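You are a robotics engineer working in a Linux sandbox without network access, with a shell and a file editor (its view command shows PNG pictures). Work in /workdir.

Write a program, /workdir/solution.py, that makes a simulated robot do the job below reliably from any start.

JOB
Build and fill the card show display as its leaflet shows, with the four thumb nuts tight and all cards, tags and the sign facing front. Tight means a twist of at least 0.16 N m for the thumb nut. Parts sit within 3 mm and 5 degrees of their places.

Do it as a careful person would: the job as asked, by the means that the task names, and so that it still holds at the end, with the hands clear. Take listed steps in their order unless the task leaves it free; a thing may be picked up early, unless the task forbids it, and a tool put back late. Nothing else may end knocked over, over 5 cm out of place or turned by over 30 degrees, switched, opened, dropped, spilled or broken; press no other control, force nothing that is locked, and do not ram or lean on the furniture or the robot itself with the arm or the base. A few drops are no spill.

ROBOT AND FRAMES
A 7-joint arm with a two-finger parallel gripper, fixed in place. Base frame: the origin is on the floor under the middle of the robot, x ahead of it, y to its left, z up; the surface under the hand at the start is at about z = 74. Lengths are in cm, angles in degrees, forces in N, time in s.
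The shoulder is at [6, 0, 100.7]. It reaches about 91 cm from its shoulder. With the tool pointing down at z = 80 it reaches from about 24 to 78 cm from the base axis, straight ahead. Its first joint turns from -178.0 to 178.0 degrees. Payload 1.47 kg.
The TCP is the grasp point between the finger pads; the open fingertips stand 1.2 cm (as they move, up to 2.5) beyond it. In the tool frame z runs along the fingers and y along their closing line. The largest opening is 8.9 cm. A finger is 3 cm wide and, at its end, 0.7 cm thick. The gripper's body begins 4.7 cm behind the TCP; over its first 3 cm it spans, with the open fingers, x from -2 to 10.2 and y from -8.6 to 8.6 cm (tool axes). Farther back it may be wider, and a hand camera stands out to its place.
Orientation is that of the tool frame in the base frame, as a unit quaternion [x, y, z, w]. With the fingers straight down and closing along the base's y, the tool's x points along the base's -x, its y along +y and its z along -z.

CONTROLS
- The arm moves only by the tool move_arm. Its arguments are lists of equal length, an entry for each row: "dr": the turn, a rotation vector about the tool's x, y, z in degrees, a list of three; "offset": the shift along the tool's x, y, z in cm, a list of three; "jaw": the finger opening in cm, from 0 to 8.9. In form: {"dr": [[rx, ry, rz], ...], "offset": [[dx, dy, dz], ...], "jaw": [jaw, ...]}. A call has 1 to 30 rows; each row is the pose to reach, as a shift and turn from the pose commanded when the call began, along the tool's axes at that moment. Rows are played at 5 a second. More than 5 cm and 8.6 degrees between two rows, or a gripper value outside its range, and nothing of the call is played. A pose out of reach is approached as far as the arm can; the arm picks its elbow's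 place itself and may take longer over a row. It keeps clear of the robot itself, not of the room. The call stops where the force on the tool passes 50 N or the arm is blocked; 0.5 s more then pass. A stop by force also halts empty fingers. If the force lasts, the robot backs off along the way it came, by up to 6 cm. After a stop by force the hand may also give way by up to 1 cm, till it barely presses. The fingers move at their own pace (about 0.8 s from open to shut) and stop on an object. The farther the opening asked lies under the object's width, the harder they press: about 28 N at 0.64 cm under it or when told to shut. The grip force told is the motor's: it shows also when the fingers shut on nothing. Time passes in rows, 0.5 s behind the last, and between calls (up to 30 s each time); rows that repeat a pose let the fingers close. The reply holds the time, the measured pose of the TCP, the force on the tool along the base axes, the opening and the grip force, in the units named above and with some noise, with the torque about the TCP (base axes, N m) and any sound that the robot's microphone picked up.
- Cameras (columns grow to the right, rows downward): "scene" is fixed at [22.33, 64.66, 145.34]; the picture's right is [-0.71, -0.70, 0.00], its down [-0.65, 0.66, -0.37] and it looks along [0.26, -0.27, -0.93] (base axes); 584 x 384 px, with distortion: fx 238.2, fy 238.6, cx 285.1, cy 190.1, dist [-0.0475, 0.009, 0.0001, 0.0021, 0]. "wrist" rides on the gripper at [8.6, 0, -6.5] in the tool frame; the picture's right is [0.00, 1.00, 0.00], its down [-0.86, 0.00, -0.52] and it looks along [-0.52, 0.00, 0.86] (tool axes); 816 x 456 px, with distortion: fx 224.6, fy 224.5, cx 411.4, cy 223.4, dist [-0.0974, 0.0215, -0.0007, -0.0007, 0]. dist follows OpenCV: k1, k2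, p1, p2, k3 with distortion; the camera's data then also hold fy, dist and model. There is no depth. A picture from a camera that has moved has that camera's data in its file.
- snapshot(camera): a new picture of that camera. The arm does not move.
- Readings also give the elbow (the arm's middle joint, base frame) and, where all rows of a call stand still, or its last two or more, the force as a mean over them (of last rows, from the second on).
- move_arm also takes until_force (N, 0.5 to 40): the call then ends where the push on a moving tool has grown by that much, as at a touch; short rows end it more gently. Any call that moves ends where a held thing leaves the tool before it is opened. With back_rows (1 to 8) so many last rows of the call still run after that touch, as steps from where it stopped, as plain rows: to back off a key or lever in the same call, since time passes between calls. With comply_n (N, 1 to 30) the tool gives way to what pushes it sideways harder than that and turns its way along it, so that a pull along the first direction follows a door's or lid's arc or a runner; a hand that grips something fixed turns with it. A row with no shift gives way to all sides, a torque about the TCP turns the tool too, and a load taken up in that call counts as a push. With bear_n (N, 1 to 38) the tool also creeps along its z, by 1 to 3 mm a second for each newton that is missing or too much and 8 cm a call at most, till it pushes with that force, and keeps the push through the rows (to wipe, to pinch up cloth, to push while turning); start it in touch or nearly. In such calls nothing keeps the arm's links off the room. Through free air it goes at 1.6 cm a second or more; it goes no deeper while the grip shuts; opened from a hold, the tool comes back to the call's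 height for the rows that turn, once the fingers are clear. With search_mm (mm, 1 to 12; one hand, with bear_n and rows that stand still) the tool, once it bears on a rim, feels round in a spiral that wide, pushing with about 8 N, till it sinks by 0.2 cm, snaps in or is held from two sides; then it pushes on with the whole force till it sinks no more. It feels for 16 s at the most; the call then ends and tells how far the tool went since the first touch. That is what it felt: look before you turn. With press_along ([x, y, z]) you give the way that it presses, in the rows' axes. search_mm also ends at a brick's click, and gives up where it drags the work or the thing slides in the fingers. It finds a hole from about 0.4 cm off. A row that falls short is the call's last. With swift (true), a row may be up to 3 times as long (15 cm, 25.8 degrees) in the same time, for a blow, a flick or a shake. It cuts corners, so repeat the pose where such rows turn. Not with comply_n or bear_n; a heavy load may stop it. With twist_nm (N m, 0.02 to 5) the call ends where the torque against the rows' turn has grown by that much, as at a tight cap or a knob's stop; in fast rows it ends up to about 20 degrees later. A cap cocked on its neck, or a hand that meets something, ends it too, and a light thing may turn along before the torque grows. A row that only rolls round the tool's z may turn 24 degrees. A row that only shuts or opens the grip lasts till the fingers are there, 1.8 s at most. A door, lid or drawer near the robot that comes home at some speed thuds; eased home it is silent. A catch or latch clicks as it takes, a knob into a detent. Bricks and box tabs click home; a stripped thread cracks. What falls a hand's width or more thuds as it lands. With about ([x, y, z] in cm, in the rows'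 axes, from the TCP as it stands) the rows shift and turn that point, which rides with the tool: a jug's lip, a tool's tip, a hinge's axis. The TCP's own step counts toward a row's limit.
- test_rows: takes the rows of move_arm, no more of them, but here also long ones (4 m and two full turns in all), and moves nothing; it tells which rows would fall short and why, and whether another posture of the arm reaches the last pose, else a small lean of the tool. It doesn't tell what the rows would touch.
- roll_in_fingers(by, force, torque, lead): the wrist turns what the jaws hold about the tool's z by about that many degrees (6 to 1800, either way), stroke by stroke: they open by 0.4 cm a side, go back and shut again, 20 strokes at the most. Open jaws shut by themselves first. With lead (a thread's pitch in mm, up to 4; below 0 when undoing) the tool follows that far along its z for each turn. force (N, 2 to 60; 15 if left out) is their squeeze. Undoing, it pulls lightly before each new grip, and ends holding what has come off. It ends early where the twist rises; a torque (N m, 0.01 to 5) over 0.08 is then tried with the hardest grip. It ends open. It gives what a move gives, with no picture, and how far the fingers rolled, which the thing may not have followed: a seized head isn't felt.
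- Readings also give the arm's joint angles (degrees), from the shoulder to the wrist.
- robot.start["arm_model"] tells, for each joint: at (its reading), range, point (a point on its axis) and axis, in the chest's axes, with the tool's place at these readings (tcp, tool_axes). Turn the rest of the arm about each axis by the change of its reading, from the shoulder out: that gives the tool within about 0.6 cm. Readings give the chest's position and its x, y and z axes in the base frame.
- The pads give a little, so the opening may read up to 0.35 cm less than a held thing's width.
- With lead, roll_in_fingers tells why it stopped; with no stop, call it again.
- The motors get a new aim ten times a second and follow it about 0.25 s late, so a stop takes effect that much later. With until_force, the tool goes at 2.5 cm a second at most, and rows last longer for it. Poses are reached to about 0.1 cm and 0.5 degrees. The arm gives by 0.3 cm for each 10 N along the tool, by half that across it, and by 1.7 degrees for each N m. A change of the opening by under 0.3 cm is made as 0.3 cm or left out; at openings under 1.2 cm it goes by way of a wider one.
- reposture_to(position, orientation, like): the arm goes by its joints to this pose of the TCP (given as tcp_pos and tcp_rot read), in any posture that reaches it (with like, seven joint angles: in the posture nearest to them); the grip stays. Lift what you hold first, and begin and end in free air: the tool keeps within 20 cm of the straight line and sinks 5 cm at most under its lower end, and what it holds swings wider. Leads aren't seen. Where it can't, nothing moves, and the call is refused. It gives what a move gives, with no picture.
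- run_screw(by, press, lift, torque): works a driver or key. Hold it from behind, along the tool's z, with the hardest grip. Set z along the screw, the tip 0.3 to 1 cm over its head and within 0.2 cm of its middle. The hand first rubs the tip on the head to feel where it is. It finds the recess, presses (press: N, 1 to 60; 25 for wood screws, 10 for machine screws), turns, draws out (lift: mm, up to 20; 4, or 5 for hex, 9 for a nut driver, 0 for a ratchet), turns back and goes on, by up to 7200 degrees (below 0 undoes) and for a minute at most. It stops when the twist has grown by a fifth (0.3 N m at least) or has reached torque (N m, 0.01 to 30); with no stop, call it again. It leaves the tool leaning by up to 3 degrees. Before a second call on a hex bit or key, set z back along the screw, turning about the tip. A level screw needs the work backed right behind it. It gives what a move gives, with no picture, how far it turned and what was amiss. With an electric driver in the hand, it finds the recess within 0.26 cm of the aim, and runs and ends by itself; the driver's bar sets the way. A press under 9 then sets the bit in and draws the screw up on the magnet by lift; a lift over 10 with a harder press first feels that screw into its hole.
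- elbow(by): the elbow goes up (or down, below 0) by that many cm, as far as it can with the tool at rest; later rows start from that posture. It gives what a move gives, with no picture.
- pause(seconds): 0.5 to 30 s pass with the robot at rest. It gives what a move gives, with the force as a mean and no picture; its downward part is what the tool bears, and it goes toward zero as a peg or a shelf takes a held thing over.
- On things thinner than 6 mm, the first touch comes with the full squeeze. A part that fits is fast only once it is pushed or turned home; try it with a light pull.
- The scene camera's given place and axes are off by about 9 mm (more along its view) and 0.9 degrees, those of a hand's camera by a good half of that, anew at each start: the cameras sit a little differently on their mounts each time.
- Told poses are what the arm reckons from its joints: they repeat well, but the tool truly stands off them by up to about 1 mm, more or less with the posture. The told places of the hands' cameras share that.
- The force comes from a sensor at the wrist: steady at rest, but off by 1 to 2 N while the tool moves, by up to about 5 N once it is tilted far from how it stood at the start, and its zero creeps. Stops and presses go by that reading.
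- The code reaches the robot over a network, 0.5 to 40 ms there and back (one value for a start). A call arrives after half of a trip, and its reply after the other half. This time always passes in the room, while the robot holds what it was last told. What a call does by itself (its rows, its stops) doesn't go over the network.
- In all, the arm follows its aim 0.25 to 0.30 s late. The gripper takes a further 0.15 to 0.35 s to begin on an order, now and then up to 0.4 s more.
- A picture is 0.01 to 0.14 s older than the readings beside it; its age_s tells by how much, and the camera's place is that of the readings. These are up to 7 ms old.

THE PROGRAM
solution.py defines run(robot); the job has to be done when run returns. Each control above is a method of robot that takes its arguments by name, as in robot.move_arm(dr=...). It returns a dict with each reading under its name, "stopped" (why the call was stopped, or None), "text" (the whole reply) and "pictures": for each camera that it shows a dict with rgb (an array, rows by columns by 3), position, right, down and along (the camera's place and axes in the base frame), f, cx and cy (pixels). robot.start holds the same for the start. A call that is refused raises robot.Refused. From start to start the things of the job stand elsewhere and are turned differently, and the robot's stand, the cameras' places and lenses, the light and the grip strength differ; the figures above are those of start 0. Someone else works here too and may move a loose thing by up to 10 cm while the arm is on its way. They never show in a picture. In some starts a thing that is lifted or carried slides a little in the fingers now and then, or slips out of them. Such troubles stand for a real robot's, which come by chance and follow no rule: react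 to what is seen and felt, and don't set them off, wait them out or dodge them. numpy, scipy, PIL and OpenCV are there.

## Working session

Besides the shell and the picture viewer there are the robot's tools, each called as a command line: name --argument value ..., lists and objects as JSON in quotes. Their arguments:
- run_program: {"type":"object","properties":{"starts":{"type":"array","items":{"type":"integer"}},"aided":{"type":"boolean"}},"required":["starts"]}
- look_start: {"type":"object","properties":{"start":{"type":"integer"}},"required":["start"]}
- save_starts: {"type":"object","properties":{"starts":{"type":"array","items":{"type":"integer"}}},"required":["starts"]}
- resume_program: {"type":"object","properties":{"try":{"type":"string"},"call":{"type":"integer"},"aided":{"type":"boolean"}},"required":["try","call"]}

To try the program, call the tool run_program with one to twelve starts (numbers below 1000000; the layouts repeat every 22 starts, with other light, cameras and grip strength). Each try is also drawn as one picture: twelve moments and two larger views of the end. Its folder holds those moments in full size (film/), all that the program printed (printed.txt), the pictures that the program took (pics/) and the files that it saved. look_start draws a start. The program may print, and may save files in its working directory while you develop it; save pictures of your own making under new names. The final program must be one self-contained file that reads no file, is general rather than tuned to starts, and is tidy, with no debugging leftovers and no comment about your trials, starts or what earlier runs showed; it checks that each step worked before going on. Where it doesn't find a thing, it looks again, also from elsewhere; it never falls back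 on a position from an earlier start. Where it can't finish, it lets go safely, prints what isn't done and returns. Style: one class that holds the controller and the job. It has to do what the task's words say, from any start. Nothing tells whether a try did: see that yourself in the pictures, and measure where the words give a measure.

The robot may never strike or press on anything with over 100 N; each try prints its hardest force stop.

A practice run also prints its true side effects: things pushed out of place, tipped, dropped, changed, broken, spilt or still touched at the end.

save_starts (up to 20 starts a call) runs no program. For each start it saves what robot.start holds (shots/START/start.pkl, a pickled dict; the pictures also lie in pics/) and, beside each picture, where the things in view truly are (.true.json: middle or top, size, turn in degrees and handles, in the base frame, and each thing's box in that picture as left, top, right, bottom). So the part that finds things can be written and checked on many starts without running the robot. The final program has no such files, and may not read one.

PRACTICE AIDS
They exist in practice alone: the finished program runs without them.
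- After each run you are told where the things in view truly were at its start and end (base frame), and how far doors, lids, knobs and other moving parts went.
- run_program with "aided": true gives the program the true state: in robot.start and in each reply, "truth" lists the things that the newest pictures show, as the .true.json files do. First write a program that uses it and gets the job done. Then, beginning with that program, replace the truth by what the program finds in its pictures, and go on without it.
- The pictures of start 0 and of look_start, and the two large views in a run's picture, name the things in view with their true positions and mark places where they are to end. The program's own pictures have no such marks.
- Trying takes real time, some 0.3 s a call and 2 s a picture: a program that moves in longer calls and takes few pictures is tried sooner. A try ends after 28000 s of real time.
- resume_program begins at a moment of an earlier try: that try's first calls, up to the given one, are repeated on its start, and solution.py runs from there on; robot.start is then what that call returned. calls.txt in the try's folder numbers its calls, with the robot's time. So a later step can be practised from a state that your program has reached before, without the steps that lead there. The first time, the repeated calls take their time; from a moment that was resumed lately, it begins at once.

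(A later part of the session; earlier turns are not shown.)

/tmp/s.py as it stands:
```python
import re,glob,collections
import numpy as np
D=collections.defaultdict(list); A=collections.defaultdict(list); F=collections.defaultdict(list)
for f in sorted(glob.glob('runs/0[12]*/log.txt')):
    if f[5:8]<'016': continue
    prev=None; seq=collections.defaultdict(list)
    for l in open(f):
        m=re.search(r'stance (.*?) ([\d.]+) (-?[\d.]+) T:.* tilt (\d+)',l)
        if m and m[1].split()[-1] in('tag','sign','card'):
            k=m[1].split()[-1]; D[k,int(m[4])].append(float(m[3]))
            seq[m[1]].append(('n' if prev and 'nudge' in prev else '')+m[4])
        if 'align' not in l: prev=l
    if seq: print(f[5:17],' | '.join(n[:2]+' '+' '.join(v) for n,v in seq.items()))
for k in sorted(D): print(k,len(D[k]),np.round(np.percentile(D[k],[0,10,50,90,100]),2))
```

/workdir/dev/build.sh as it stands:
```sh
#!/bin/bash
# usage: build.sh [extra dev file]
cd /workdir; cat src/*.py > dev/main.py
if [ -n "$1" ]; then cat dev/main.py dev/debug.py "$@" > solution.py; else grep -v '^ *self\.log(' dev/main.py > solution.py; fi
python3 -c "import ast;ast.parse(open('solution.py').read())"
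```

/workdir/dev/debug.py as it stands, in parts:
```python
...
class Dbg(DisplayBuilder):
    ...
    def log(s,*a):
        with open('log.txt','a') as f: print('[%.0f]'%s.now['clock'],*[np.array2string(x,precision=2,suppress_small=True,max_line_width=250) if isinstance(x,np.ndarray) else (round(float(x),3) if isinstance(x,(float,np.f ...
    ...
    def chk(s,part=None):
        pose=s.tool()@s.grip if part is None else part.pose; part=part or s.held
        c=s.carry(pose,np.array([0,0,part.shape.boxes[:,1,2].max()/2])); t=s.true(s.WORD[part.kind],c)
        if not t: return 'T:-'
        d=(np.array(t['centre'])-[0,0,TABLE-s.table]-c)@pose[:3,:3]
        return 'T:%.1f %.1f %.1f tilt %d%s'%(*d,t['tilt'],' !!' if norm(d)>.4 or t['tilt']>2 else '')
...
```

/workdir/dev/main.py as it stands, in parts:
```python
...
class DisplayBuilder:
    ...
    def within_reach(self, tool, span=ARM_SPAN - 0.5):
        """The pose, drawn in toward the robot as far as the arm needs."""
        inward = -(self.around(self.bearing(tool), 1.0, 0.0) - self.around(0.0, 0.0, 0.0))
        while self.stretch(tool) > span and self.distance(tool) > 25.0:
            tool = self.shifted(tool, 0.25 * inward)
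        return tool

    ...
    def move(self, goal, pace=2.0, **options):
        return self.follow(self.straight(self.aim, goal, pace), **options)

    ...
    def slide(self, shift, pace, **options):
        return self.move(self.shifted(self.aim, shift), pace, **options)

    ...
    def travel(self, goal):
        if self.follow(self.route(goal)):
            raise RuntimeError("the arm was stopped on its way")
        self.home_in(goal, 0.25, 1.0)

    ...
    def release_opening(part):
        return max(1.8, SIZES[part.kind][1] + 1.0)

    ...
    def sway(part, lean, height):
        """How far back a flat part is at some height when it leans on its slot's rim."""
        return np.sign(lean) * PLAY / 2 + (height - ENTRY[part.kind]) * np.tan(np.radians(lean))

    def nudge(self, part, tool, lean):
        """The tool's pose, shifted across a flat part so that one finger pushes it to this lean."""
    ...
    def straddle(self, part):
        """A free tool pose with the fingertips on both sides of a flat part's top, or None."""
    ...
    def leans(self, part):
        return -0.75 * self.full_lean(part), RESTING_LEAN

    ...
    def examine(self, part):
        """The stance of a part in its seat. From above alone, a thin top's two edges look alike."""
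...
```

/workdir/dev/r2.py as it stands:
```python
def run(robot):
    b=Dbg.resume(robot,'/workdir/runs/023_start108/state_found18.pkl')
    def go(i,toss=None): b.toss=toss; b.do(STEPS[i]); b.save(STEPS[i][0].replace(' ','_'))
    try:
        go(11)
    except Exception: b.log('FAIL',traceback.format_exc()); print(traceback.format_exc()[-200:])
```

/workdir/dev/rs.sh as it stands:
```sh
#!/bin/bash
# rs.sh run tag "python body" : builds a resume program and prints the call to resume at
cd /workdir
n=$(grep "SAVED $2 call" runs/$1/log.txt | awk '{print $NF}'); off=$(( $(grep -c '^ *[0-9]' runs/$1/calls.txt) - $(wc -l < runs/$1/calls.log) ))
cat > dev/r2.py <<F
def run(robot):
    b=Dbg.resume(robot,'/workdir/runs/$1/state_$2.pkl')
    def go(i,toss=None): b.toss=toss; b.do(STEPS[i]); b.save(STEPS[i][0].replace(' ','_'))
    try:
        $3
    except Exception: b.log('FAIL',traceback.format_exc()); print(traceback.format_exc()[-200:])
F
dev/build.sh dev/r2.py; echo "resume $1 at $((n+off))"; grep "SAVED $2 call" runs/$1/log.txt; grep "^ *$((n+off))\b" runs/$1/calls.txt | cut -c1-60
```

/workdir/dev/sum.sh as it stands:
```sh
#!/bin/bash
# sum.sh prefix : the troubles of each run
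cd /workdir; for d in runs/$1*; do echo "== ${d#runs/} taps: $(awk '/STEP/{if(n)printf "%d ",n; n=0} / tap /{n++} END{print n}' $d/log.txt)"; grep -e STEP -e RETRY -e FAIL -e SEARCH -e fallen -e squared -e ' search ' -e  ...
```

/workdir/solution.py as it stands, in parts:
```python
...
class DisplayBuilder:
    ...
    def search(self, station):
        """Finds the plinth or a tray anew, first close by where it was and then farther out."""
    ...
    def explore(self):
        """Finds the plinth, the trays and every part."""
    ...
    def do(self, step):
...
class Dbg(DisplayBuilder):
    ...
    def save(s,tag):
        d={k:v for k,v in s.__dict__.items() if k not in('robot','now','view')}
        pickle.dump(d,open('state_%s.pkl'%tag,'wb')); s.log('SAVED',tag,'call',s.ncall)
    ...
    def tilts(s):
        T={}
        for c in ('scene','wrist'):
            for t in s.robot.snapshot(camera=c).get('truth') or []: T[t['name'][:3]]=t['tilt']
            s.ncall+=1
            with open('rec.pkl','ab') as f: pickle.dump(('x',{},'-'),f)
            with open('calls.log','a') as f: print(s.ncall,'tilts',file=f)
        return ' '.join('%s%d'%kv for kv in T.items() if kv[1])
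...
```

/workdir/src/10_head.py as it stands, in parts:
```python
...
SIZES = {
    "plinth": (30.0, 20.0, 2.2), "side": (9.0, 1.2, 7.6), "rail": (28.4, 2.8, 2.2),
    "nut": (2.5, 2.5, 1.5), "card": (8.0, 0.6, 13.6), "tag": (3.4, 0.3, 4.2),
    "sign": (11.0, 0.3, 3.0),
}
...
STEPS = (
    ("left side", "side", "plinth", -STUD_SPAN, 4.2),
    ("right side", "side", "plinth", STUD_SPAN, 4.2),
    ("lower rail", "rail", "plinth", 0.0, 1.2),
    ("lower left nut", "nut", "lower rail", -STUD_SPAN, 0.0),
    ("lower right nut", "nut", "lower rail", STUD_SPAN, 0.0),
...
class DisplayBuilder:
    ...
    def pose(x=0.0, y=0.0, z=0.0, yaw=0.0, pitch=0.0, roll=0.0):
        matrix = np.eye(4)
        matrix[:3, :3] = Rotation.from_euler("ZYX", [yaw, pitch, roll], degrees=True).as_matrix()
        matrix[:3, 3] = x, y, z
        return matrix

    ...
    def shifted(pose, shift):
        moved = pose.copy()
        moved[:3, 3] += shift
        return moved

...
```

View /workdir/runs/026_start118/film.png

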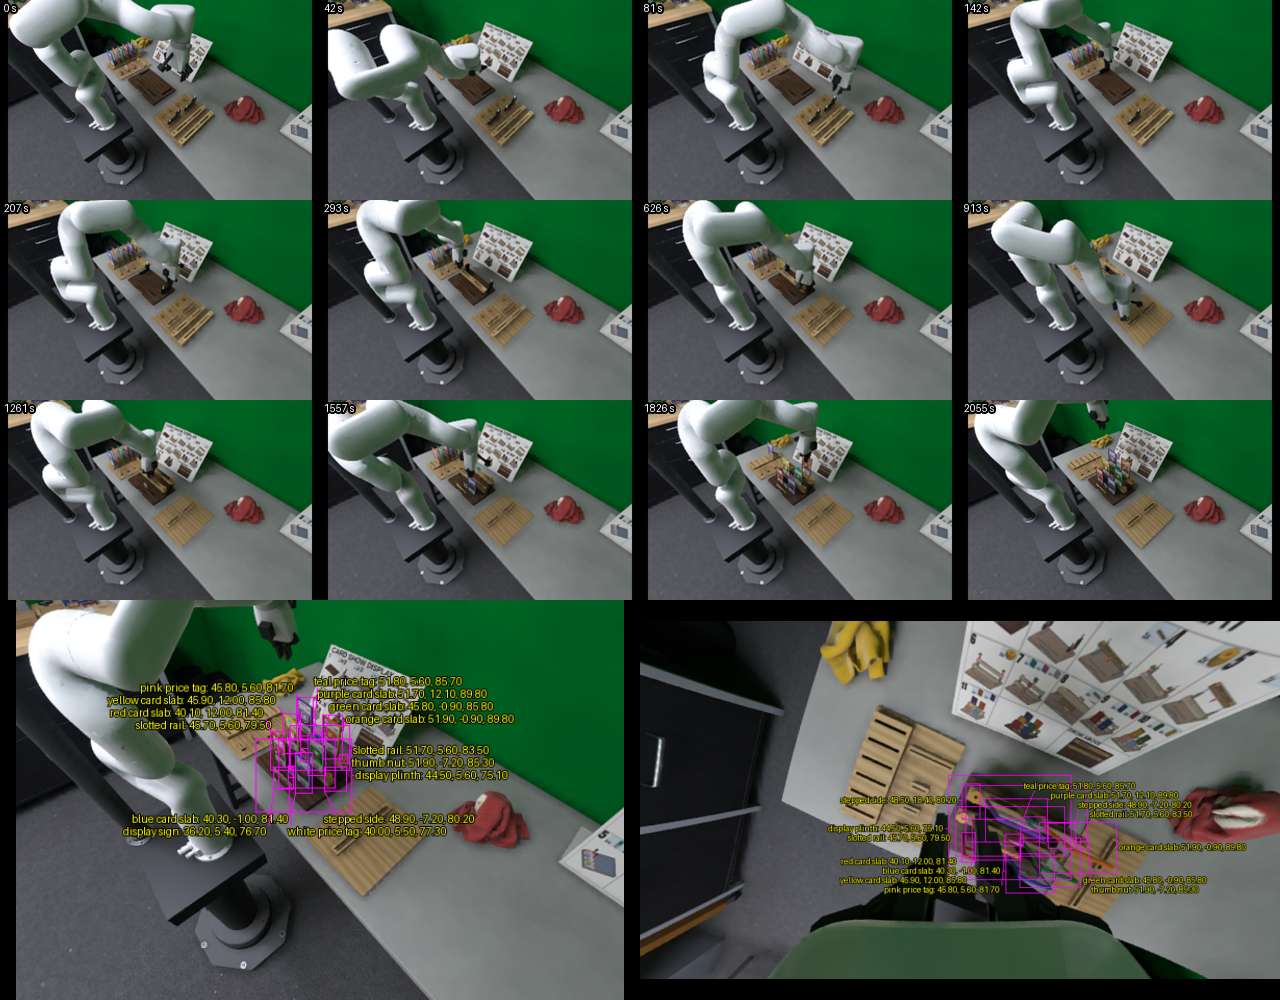

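run_program --starts '[118,120]' --aided true

```text
start 118: the program ran to its end; ended at 2056 s after 865 calls; force stops 0; side effects: none; picture: runs/027_start118/film.png
truly, at the start (base frame, cm): display plinth middle [44.5, 5.6, 75.1], turned -89.0 degrees; slotted rail middle [44.0, -31.9, 76.0], turned 2.0 degrees; slotted rail middle [44.1, -37.5, 76.0], turned 2.0 degrees; stepped side middle [36.8, -25.9, 80.3], turned -88.0 degrees; stepped side middle [50.8, -25.5, 80.3], turned -88.0 degrees; red card slab middle [47.8, 42.7, 81.7], turned -90.0 degrees; blue card slab middle [34.0, 42.7, 81.7], turned -90.0 degrees; yellow card slab middle [57.0, 42.7, 81.7], turned -90.0 degrees; green card slab middle [43.2, 42.7, 81.7], turned -90.0 degrees; purple card slab middle [52.4, 42.7, 81.7], turned -90.0 degrees; orange card slab middle [38.6, 42.7, 81.7], turned -90.0 degrees; white price tag middle [40.0, 30.7, 77.0], turned -90.0 degrees; pink price tag middle [46.0, 30.7, 77.0], turned -90.0 degrees; teal price tag middle [34.0, 30.7, 77.0], turned -90.0 degrees; display sign middle [54.0, 30.9, 76.4], turned -90.0 degrees; thumb nut middle [33.6, -19.5, 75.6], turned 92.0 degrees
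truly, at the end (base frame, cm): display plinth middle [44.5, 5.5, 75.1], turned -89.0 degrees; slotted rail middle [51.7, 5.6, 83.5], turned 91.0 degrees; slotted rail middle [45.7, 5.6, 79.5], turned 91.0 degrees; stepped side middle [48.8, -7.2, 80.2], turned -90.0 degrees; stepped side middle [48.5, 18.4, 80.2], turned -90.0 degrees; red card slab middle [40.2, 12.0, 81.4], turned -89.0 degrees; blue card slab middle [40.1, -1.0, 81.4], turned -89.0 degrees; yellow card slab middle [45.9, 12.2, 85.8], turned -89.0 degrees; green card slab middle [46.1, -0.8, 85.8], turned -89.0 degrees; purple card slab middle [51.7, 12.1, 89.8], turned -89.0 degrees; orange card slab middle [51.8, -0.9, 89.8], turned -89.0 degrees; white price tag middle [40.0, 5.6, 77.3], turned -89.0 degrees; pink price tag middle [45.8, 5.6, 81.7], turned -89.0 degrees; teal price tag middle [51.7, 5.5, 85.7], turned -89.0 degrees; display sign middle [36.4, 5.4, 76.7], turned -89.0 degrees; thumb nut middle [51.8, -7.2, 85.3], turned -177.0 degrees

start 120: the program ran to its end; ended at 2133 s after 923 calls; force stops 0; side effects: none; picture: runs/027_start120/film.png
truly, at the start (base frame, cm): display plinth middle [48.3, -0.5, 75.1], turned -84.0 degrees; slotted rail middle [43.9, -35.5, 76.0], turned 2.0 degrees; slotted rail middle [41.9, -45.3, 75.7], turned 10.0 degrees; stepped side middle [36.7, -29.6, 80.3], turned -88.0 degrees; stepped side middle [50.7, -29.1, 80.3], turned -88.0 degrees; red card slab middle [45.0, 37.5, 81.7], turned -90.0 degrees; blue card slab middle [31.2, 37.4, 81.7], turned -90.0 degrees; yellow card slab middle [54.2, 37.5, 81.7], turned -90.0 degrees; green card slab middle [40.4, 37.4, 81.7], turned -90.0 degrees; purple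 card slab middle [49.6, 37.5, 81.7], turned -90.0 degrees; orange card slab middle [35.8, 37.4, 81.7], turned -90.0 degrees; white price tag middle [37.3, 25.4, 77.0], turned -90.0 degrees; pink price tag middle [43.3, 25.5, 77.0], turned -90.0 degrees; teal price tag middle [31.3, 25.4, 77.0], turned -90.0 degrees; display sign middle [51.2, 25.7, 76.4], turned -90.0 degrees; thumb nut middle [31.8, -25.1, 75.6], turned -123.0 degrees
truly, at the end (base frame, cm): display plinth middle [48.4, -0.5, 75.1], turned -85.0 degrees; slotted rail middle [49.6, -0.4, 79.5], turned -85.0 degrees; slotted rail middle [55.5, 0.1, 83.5], turned -84.0 degrees; stepped side middle [53.8, -12.9, 80.2], turned -85.0 degrees; stepped side middle [51.3, 12.6, 80.2], turned -85.0 degrees; red card slab middle [43.3, 5.6, 81.4], turned -85.0 degrees; blue card slab middle [44.5, -7.5, 81.4], turned -85.0 degrees; yellow card slab middle [49.0, 6.1, 85.8], turned -85.0 degrees; green card slab middle [50.3, -6.8, 85.8], turned -85.0 degrees; purple card slab middle [54.9, 6.6, 89.8], turned -84.0 degrees; orange card slab middle [56.2, -6.3, 89.8], turned -84.0 degrees; white price tag middle [43.9, -0.9, 77.3], turned -85.0 degrees; pink price tag middle [49.7, -0.4, 81.7], turned -85.0 degrees; teal price tag middle [55.6, 0.1, 85.7], turned -84.0 degrees; display sign middle [40.3, -1.3, 76.7], turned -85.0 degrees; thumb nut middle [56.8, -12.6, 85.3], turned -7.0 degrees
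```

```bash
cd /workdir; dev/sum.sh 027; sed -i "s/f\[5:8\]<'016'/f[5:8]<'027'/" /tmp/s.py; python3 /tmp/s.py; grep -e 'stance sign' runs/027_start118/log.txt
```

```text
== 027_start118 taps: 3 1 1 1 1 1 1 3 1 1 1 1 1 1 1 1 1 1 0
purple card: [1954] TILTS red2 yel2 gre2
purple card: [2056] END red2 yel2 gre2
== 027_start120 taps: 3 1 1 1 1 1 7 1 5 9 1 1 1 1 1 1 1 1 0
purple card: [2029] TILTS 
purple card: [2132] END 
027_start118 wh 0 n2 0 | pi 0 n0 0 | te 0 n0 0 | si 0 n0 0 | bl 0 n4 n0 0 | re 0 n2 2 | gr 3 n3 n3 n2 2 | ye 2 n2 2 | or 3 n4 n4 n0 0 | pu 0 n0 0
027_start120 wh 1 n0 0 | pi 0 n0 0 | te 0 n3 0 | si 0 n3 n3 n0 0 | bl 3 n0 0 | re 0 n0 0 | gr 0 n0 0 | ye 0 n0 0 | or 0 n2 n0 0 | pu 2 n4 n0 0
('card', 0) 25 [-0.09 -0.04 -0.01  0.08  0.09]
('card', 2) 9 [-0.55  0.18  0.43  0.54  0.56]
('card', 3) 5 [-0.67 -0.66  0.57  0.67  0.68]
('card', 4) 4 [-0.94 -0.94 -0.01  0.97  0.99]
('sign', 0) 6 [-0.01 -0.01 -0.    0.06  0.07]
('sign', 3) 2 [0.16 0.16 0.16 0.17 0.17]
('tag', 0) 15 [-0.13 -0.03  0.01  0.05  0.06]
('tag', 1) 1 [0.1 0.1 0.1 0.1 0.1]
('tag', 2) 1 [0.14 0.14 0.14 0.14 0.14]
('tag', 3) 1 [-0. -0. -0. -0. -0.]
[1432]   stance sign 0.941 -0.012 T:0.1 0.1 -0.0 tilt 0
[1461]   stance sign 0.927 -0.009 T:0.1 0.1 -0.0 tilt 0
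[2031]   stance sign 0.881 -0.011 T:0.1 0.1 0.1 tilt 0
```

```bash
cd /workdir; for d in runs/024* runs/026* runs/027*; do echo $d $(stat -c %y $d/pics/000_wrist.png $d/state_explored.pkl $d/state_upper_right_nut.pkl $d/state_purple_card.pkl $d/calls.txt 2>/dev/null| cut -c12-19) $(ls $d/pics | grep -c png); done; uptime; df -h /workdir | tail -1
dev/rs.sh 027_start120 purple_card "exp(b)"; cat >> dev/r2.py <<'E'
def exp(b):
    global RESTING_LEAN
    def steady(part,tool,top,slow):
        tool = (b.nudge(part, tool, 0.01) + b.nudge(part, tool, -0.01)) / 2
        start = b.shifted(tool, top * part.pose[:3, 1]); b.jaw = b.release_opening(part)
        b.travel(b.within_reach(start @ b.pose(z=-3.0))); b.move(start, 0.5, until_force=4.0)
        for lean in b.leans(part): b.move(b.nudge(part, tool, lean), 0.15, until_force=4.0)
        y=part.pose[:3,1]; c=b.chk(part)
        if slow: b.slide(-0.4*y,0.025)
        b.move(b.shifted(tool, b.sway(part, lean, SIZES[part.kind][2]) * y), 0.3)
        b.move(b.within_reach(b.aim @ b.pose(z=-4.0)), 1.0); return c
    log,b.log=b.log,lambda *a:None
    for st in STEPS[12:]:
        part=b.named[st[0]]; top=b.examine(part)
        for rep in range(3):
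            for RESTING_LEAN,slow in ((1.1,0),(1.1,1),(0.4,1),(0.01,0)):
                c=steady(part,b.straddle(part),top,slow); top=b.examine(part)
                log('EXP',st[0][:3],RESTING_LEAN,slow,top,c,b.chk(part))
E
dev/build.sh dev/r2.py
```

```text
runs/024_start114 00:00:00 19:03:44 19:22:58 19:38:33 00:00:00 135
runs/024_start115 00:00:00 19:03:45 19:22:49 19:37:14 00:00:00 132
runs/024_start116 00:00:00 19:03:47 19:21:11 19:38:08 00:00:00 148
runs/024_start117 00:00:00 19:03:47 19:21:40 19:37:35 00:00:00 138
runs/026_start118 00:00:00 00:00:00 134
runs/026_start119 00:00:00 00:00:00 131
runs/027_start118 00:00:00 21:11:15 21:28:56 21:42:15 00:00:00 139
runs/027_start120 00:00:00 21:11:17 21:30:10 21:44:21 00:00:00 142
 21:47:05 up 10:49,  0 users,  load average: 0.07, 0.07, 0.01
/dev/vda        252G  9.4G   72G  12% /
resume 027_start120 at 857
[2029] SAVED purple_card call 857
857 2029.1 s snapshot
```

```bash
cd /workdir; sed -n '/^def exp/,$p' dev/r2.py | sed -e 's/for st in STEPS\[12:\]:/for k,st in enumerate(STEPS[12:]):/' -e 's/for rep in range(3):/for rep in range(1):/' -e 's/in ((1.1,0),(1.1,1),(0.4,1),(0.01,0)):/in (((1.1,0),(0.4,1)),((1.1,1),(0.01,0)))[(k+b.seed)%2]:/' > dev/exp.py
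cat > dev/r4.py <<'E'
import re
def run(robot):
    b=Dbg(robot); m=re.search(r'start(\d+)',os.getcwd()); b.seed=n=int(m[1]) if m else int(abs(robot.start['tcp_pos'][0])*100)
    sg=(-1)**(n//4); T={}
    if n%4==0: T={n//4%2:(.3,0,.8*sg,0,-4*sg,0,0), 6:(2,0,0,0,0,40,0)}
    if n%4==1: T={3:(1.5,0,0,0,0,45,0),4:(4,0,0,0,20,35,0),5:(2,0,1,0,15,0,8), 12+n//4%6:(.3,0,.8*sg,0,-3*sg,0,0)}
    if n%4==2: T={14+n//4%4:(.5,0,.9*sg,0,-2*sg,0,3)}
    if n%4==3: T={1-n//4%2:(.8,0,.7*sg,0,3*sg,0,4), 7:(3,0,0,0,0,35,0), 12+n//4%2:(1,0,.8*sg,0,2*sg,0,0)}
    b.log('SEED',n,T)
    try:
        b.explore(); b.save('explored')
        for i,st in enumerate(STEPS): b.toss=T.get(i); b.do(st); b.save(st[0].replace(' ','_'))
        b.log('TILTS',b.tilts())
        for st in STEPS[8:]: b.do(st)
        b.log('END',b.tilts(),[t.name for t in b.things if t.loose]); exp(b)
    except Exception: b.log('FAIL',traceback.format_exc()); print(traceback.format_exc()[-100:])
E
dev/build.sh dev/r4.py dev/exp.py; tail -22 solution.py | cut -c1-140
```

```text
        b.log('TILTS',b.tilts())
        for st in STEPS[8:]: b.do(st)
        b.log('END',b.tilts(),[t.name for t in b.things if t.loose]); exp(b)
    except Exception: b.log('FAIL',traceback.format_exc()); print(traceback.format_exc()[-100:])
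def exp(b):
    global RESTING_LEAN
    def steady(part,tool,top,slow):
        tool = (b.nudge(part, tool, 0.01) + b.nudge(part, tool, -0.01)) / 2
        start = b.shifted(tool, top * part.pose[:3, 1]); b.jaw = b.release_opening(part)
        b.travel(b.within_reach(start @ b.pose(z=-3.0))); b.move(start, 0.5, until_force=4.0)
        for lean in b.leans(part): b.move(b.nudge(part, tool, lean), 0.15, until_force=4.0)
        y=part.pose[:3,1]; c=b.chk(part)
        if slow: b.slide(-0.4*y,0.025)
        b.move(b.shifted(tool, b.sway(part, lean, SIZES[part.kind][2]) * y), 0.3)
        b.move(b.within_reach(b.aim @ b.pose(z=-4.0)), 1.0); return c
    log,b.log=b.log,lambda *a:None
    for k,st in enumerate(STEPS[12:]):
        part=b.named[st[0]]; top=b.examine(part)
        for rep in range(1):
            for RESTING_LEAN,slow in (((1.1,0),(0.4,1)),((1.1,1),(0.01,0)))[(k+b.seed)%2]:
                c=steady(part,b.straddle(part),top,slow); top=b.examine(part)
                log('EXP',st[0][:3],RESTING_LEAN,slow,top,c,b.chk(part))
```

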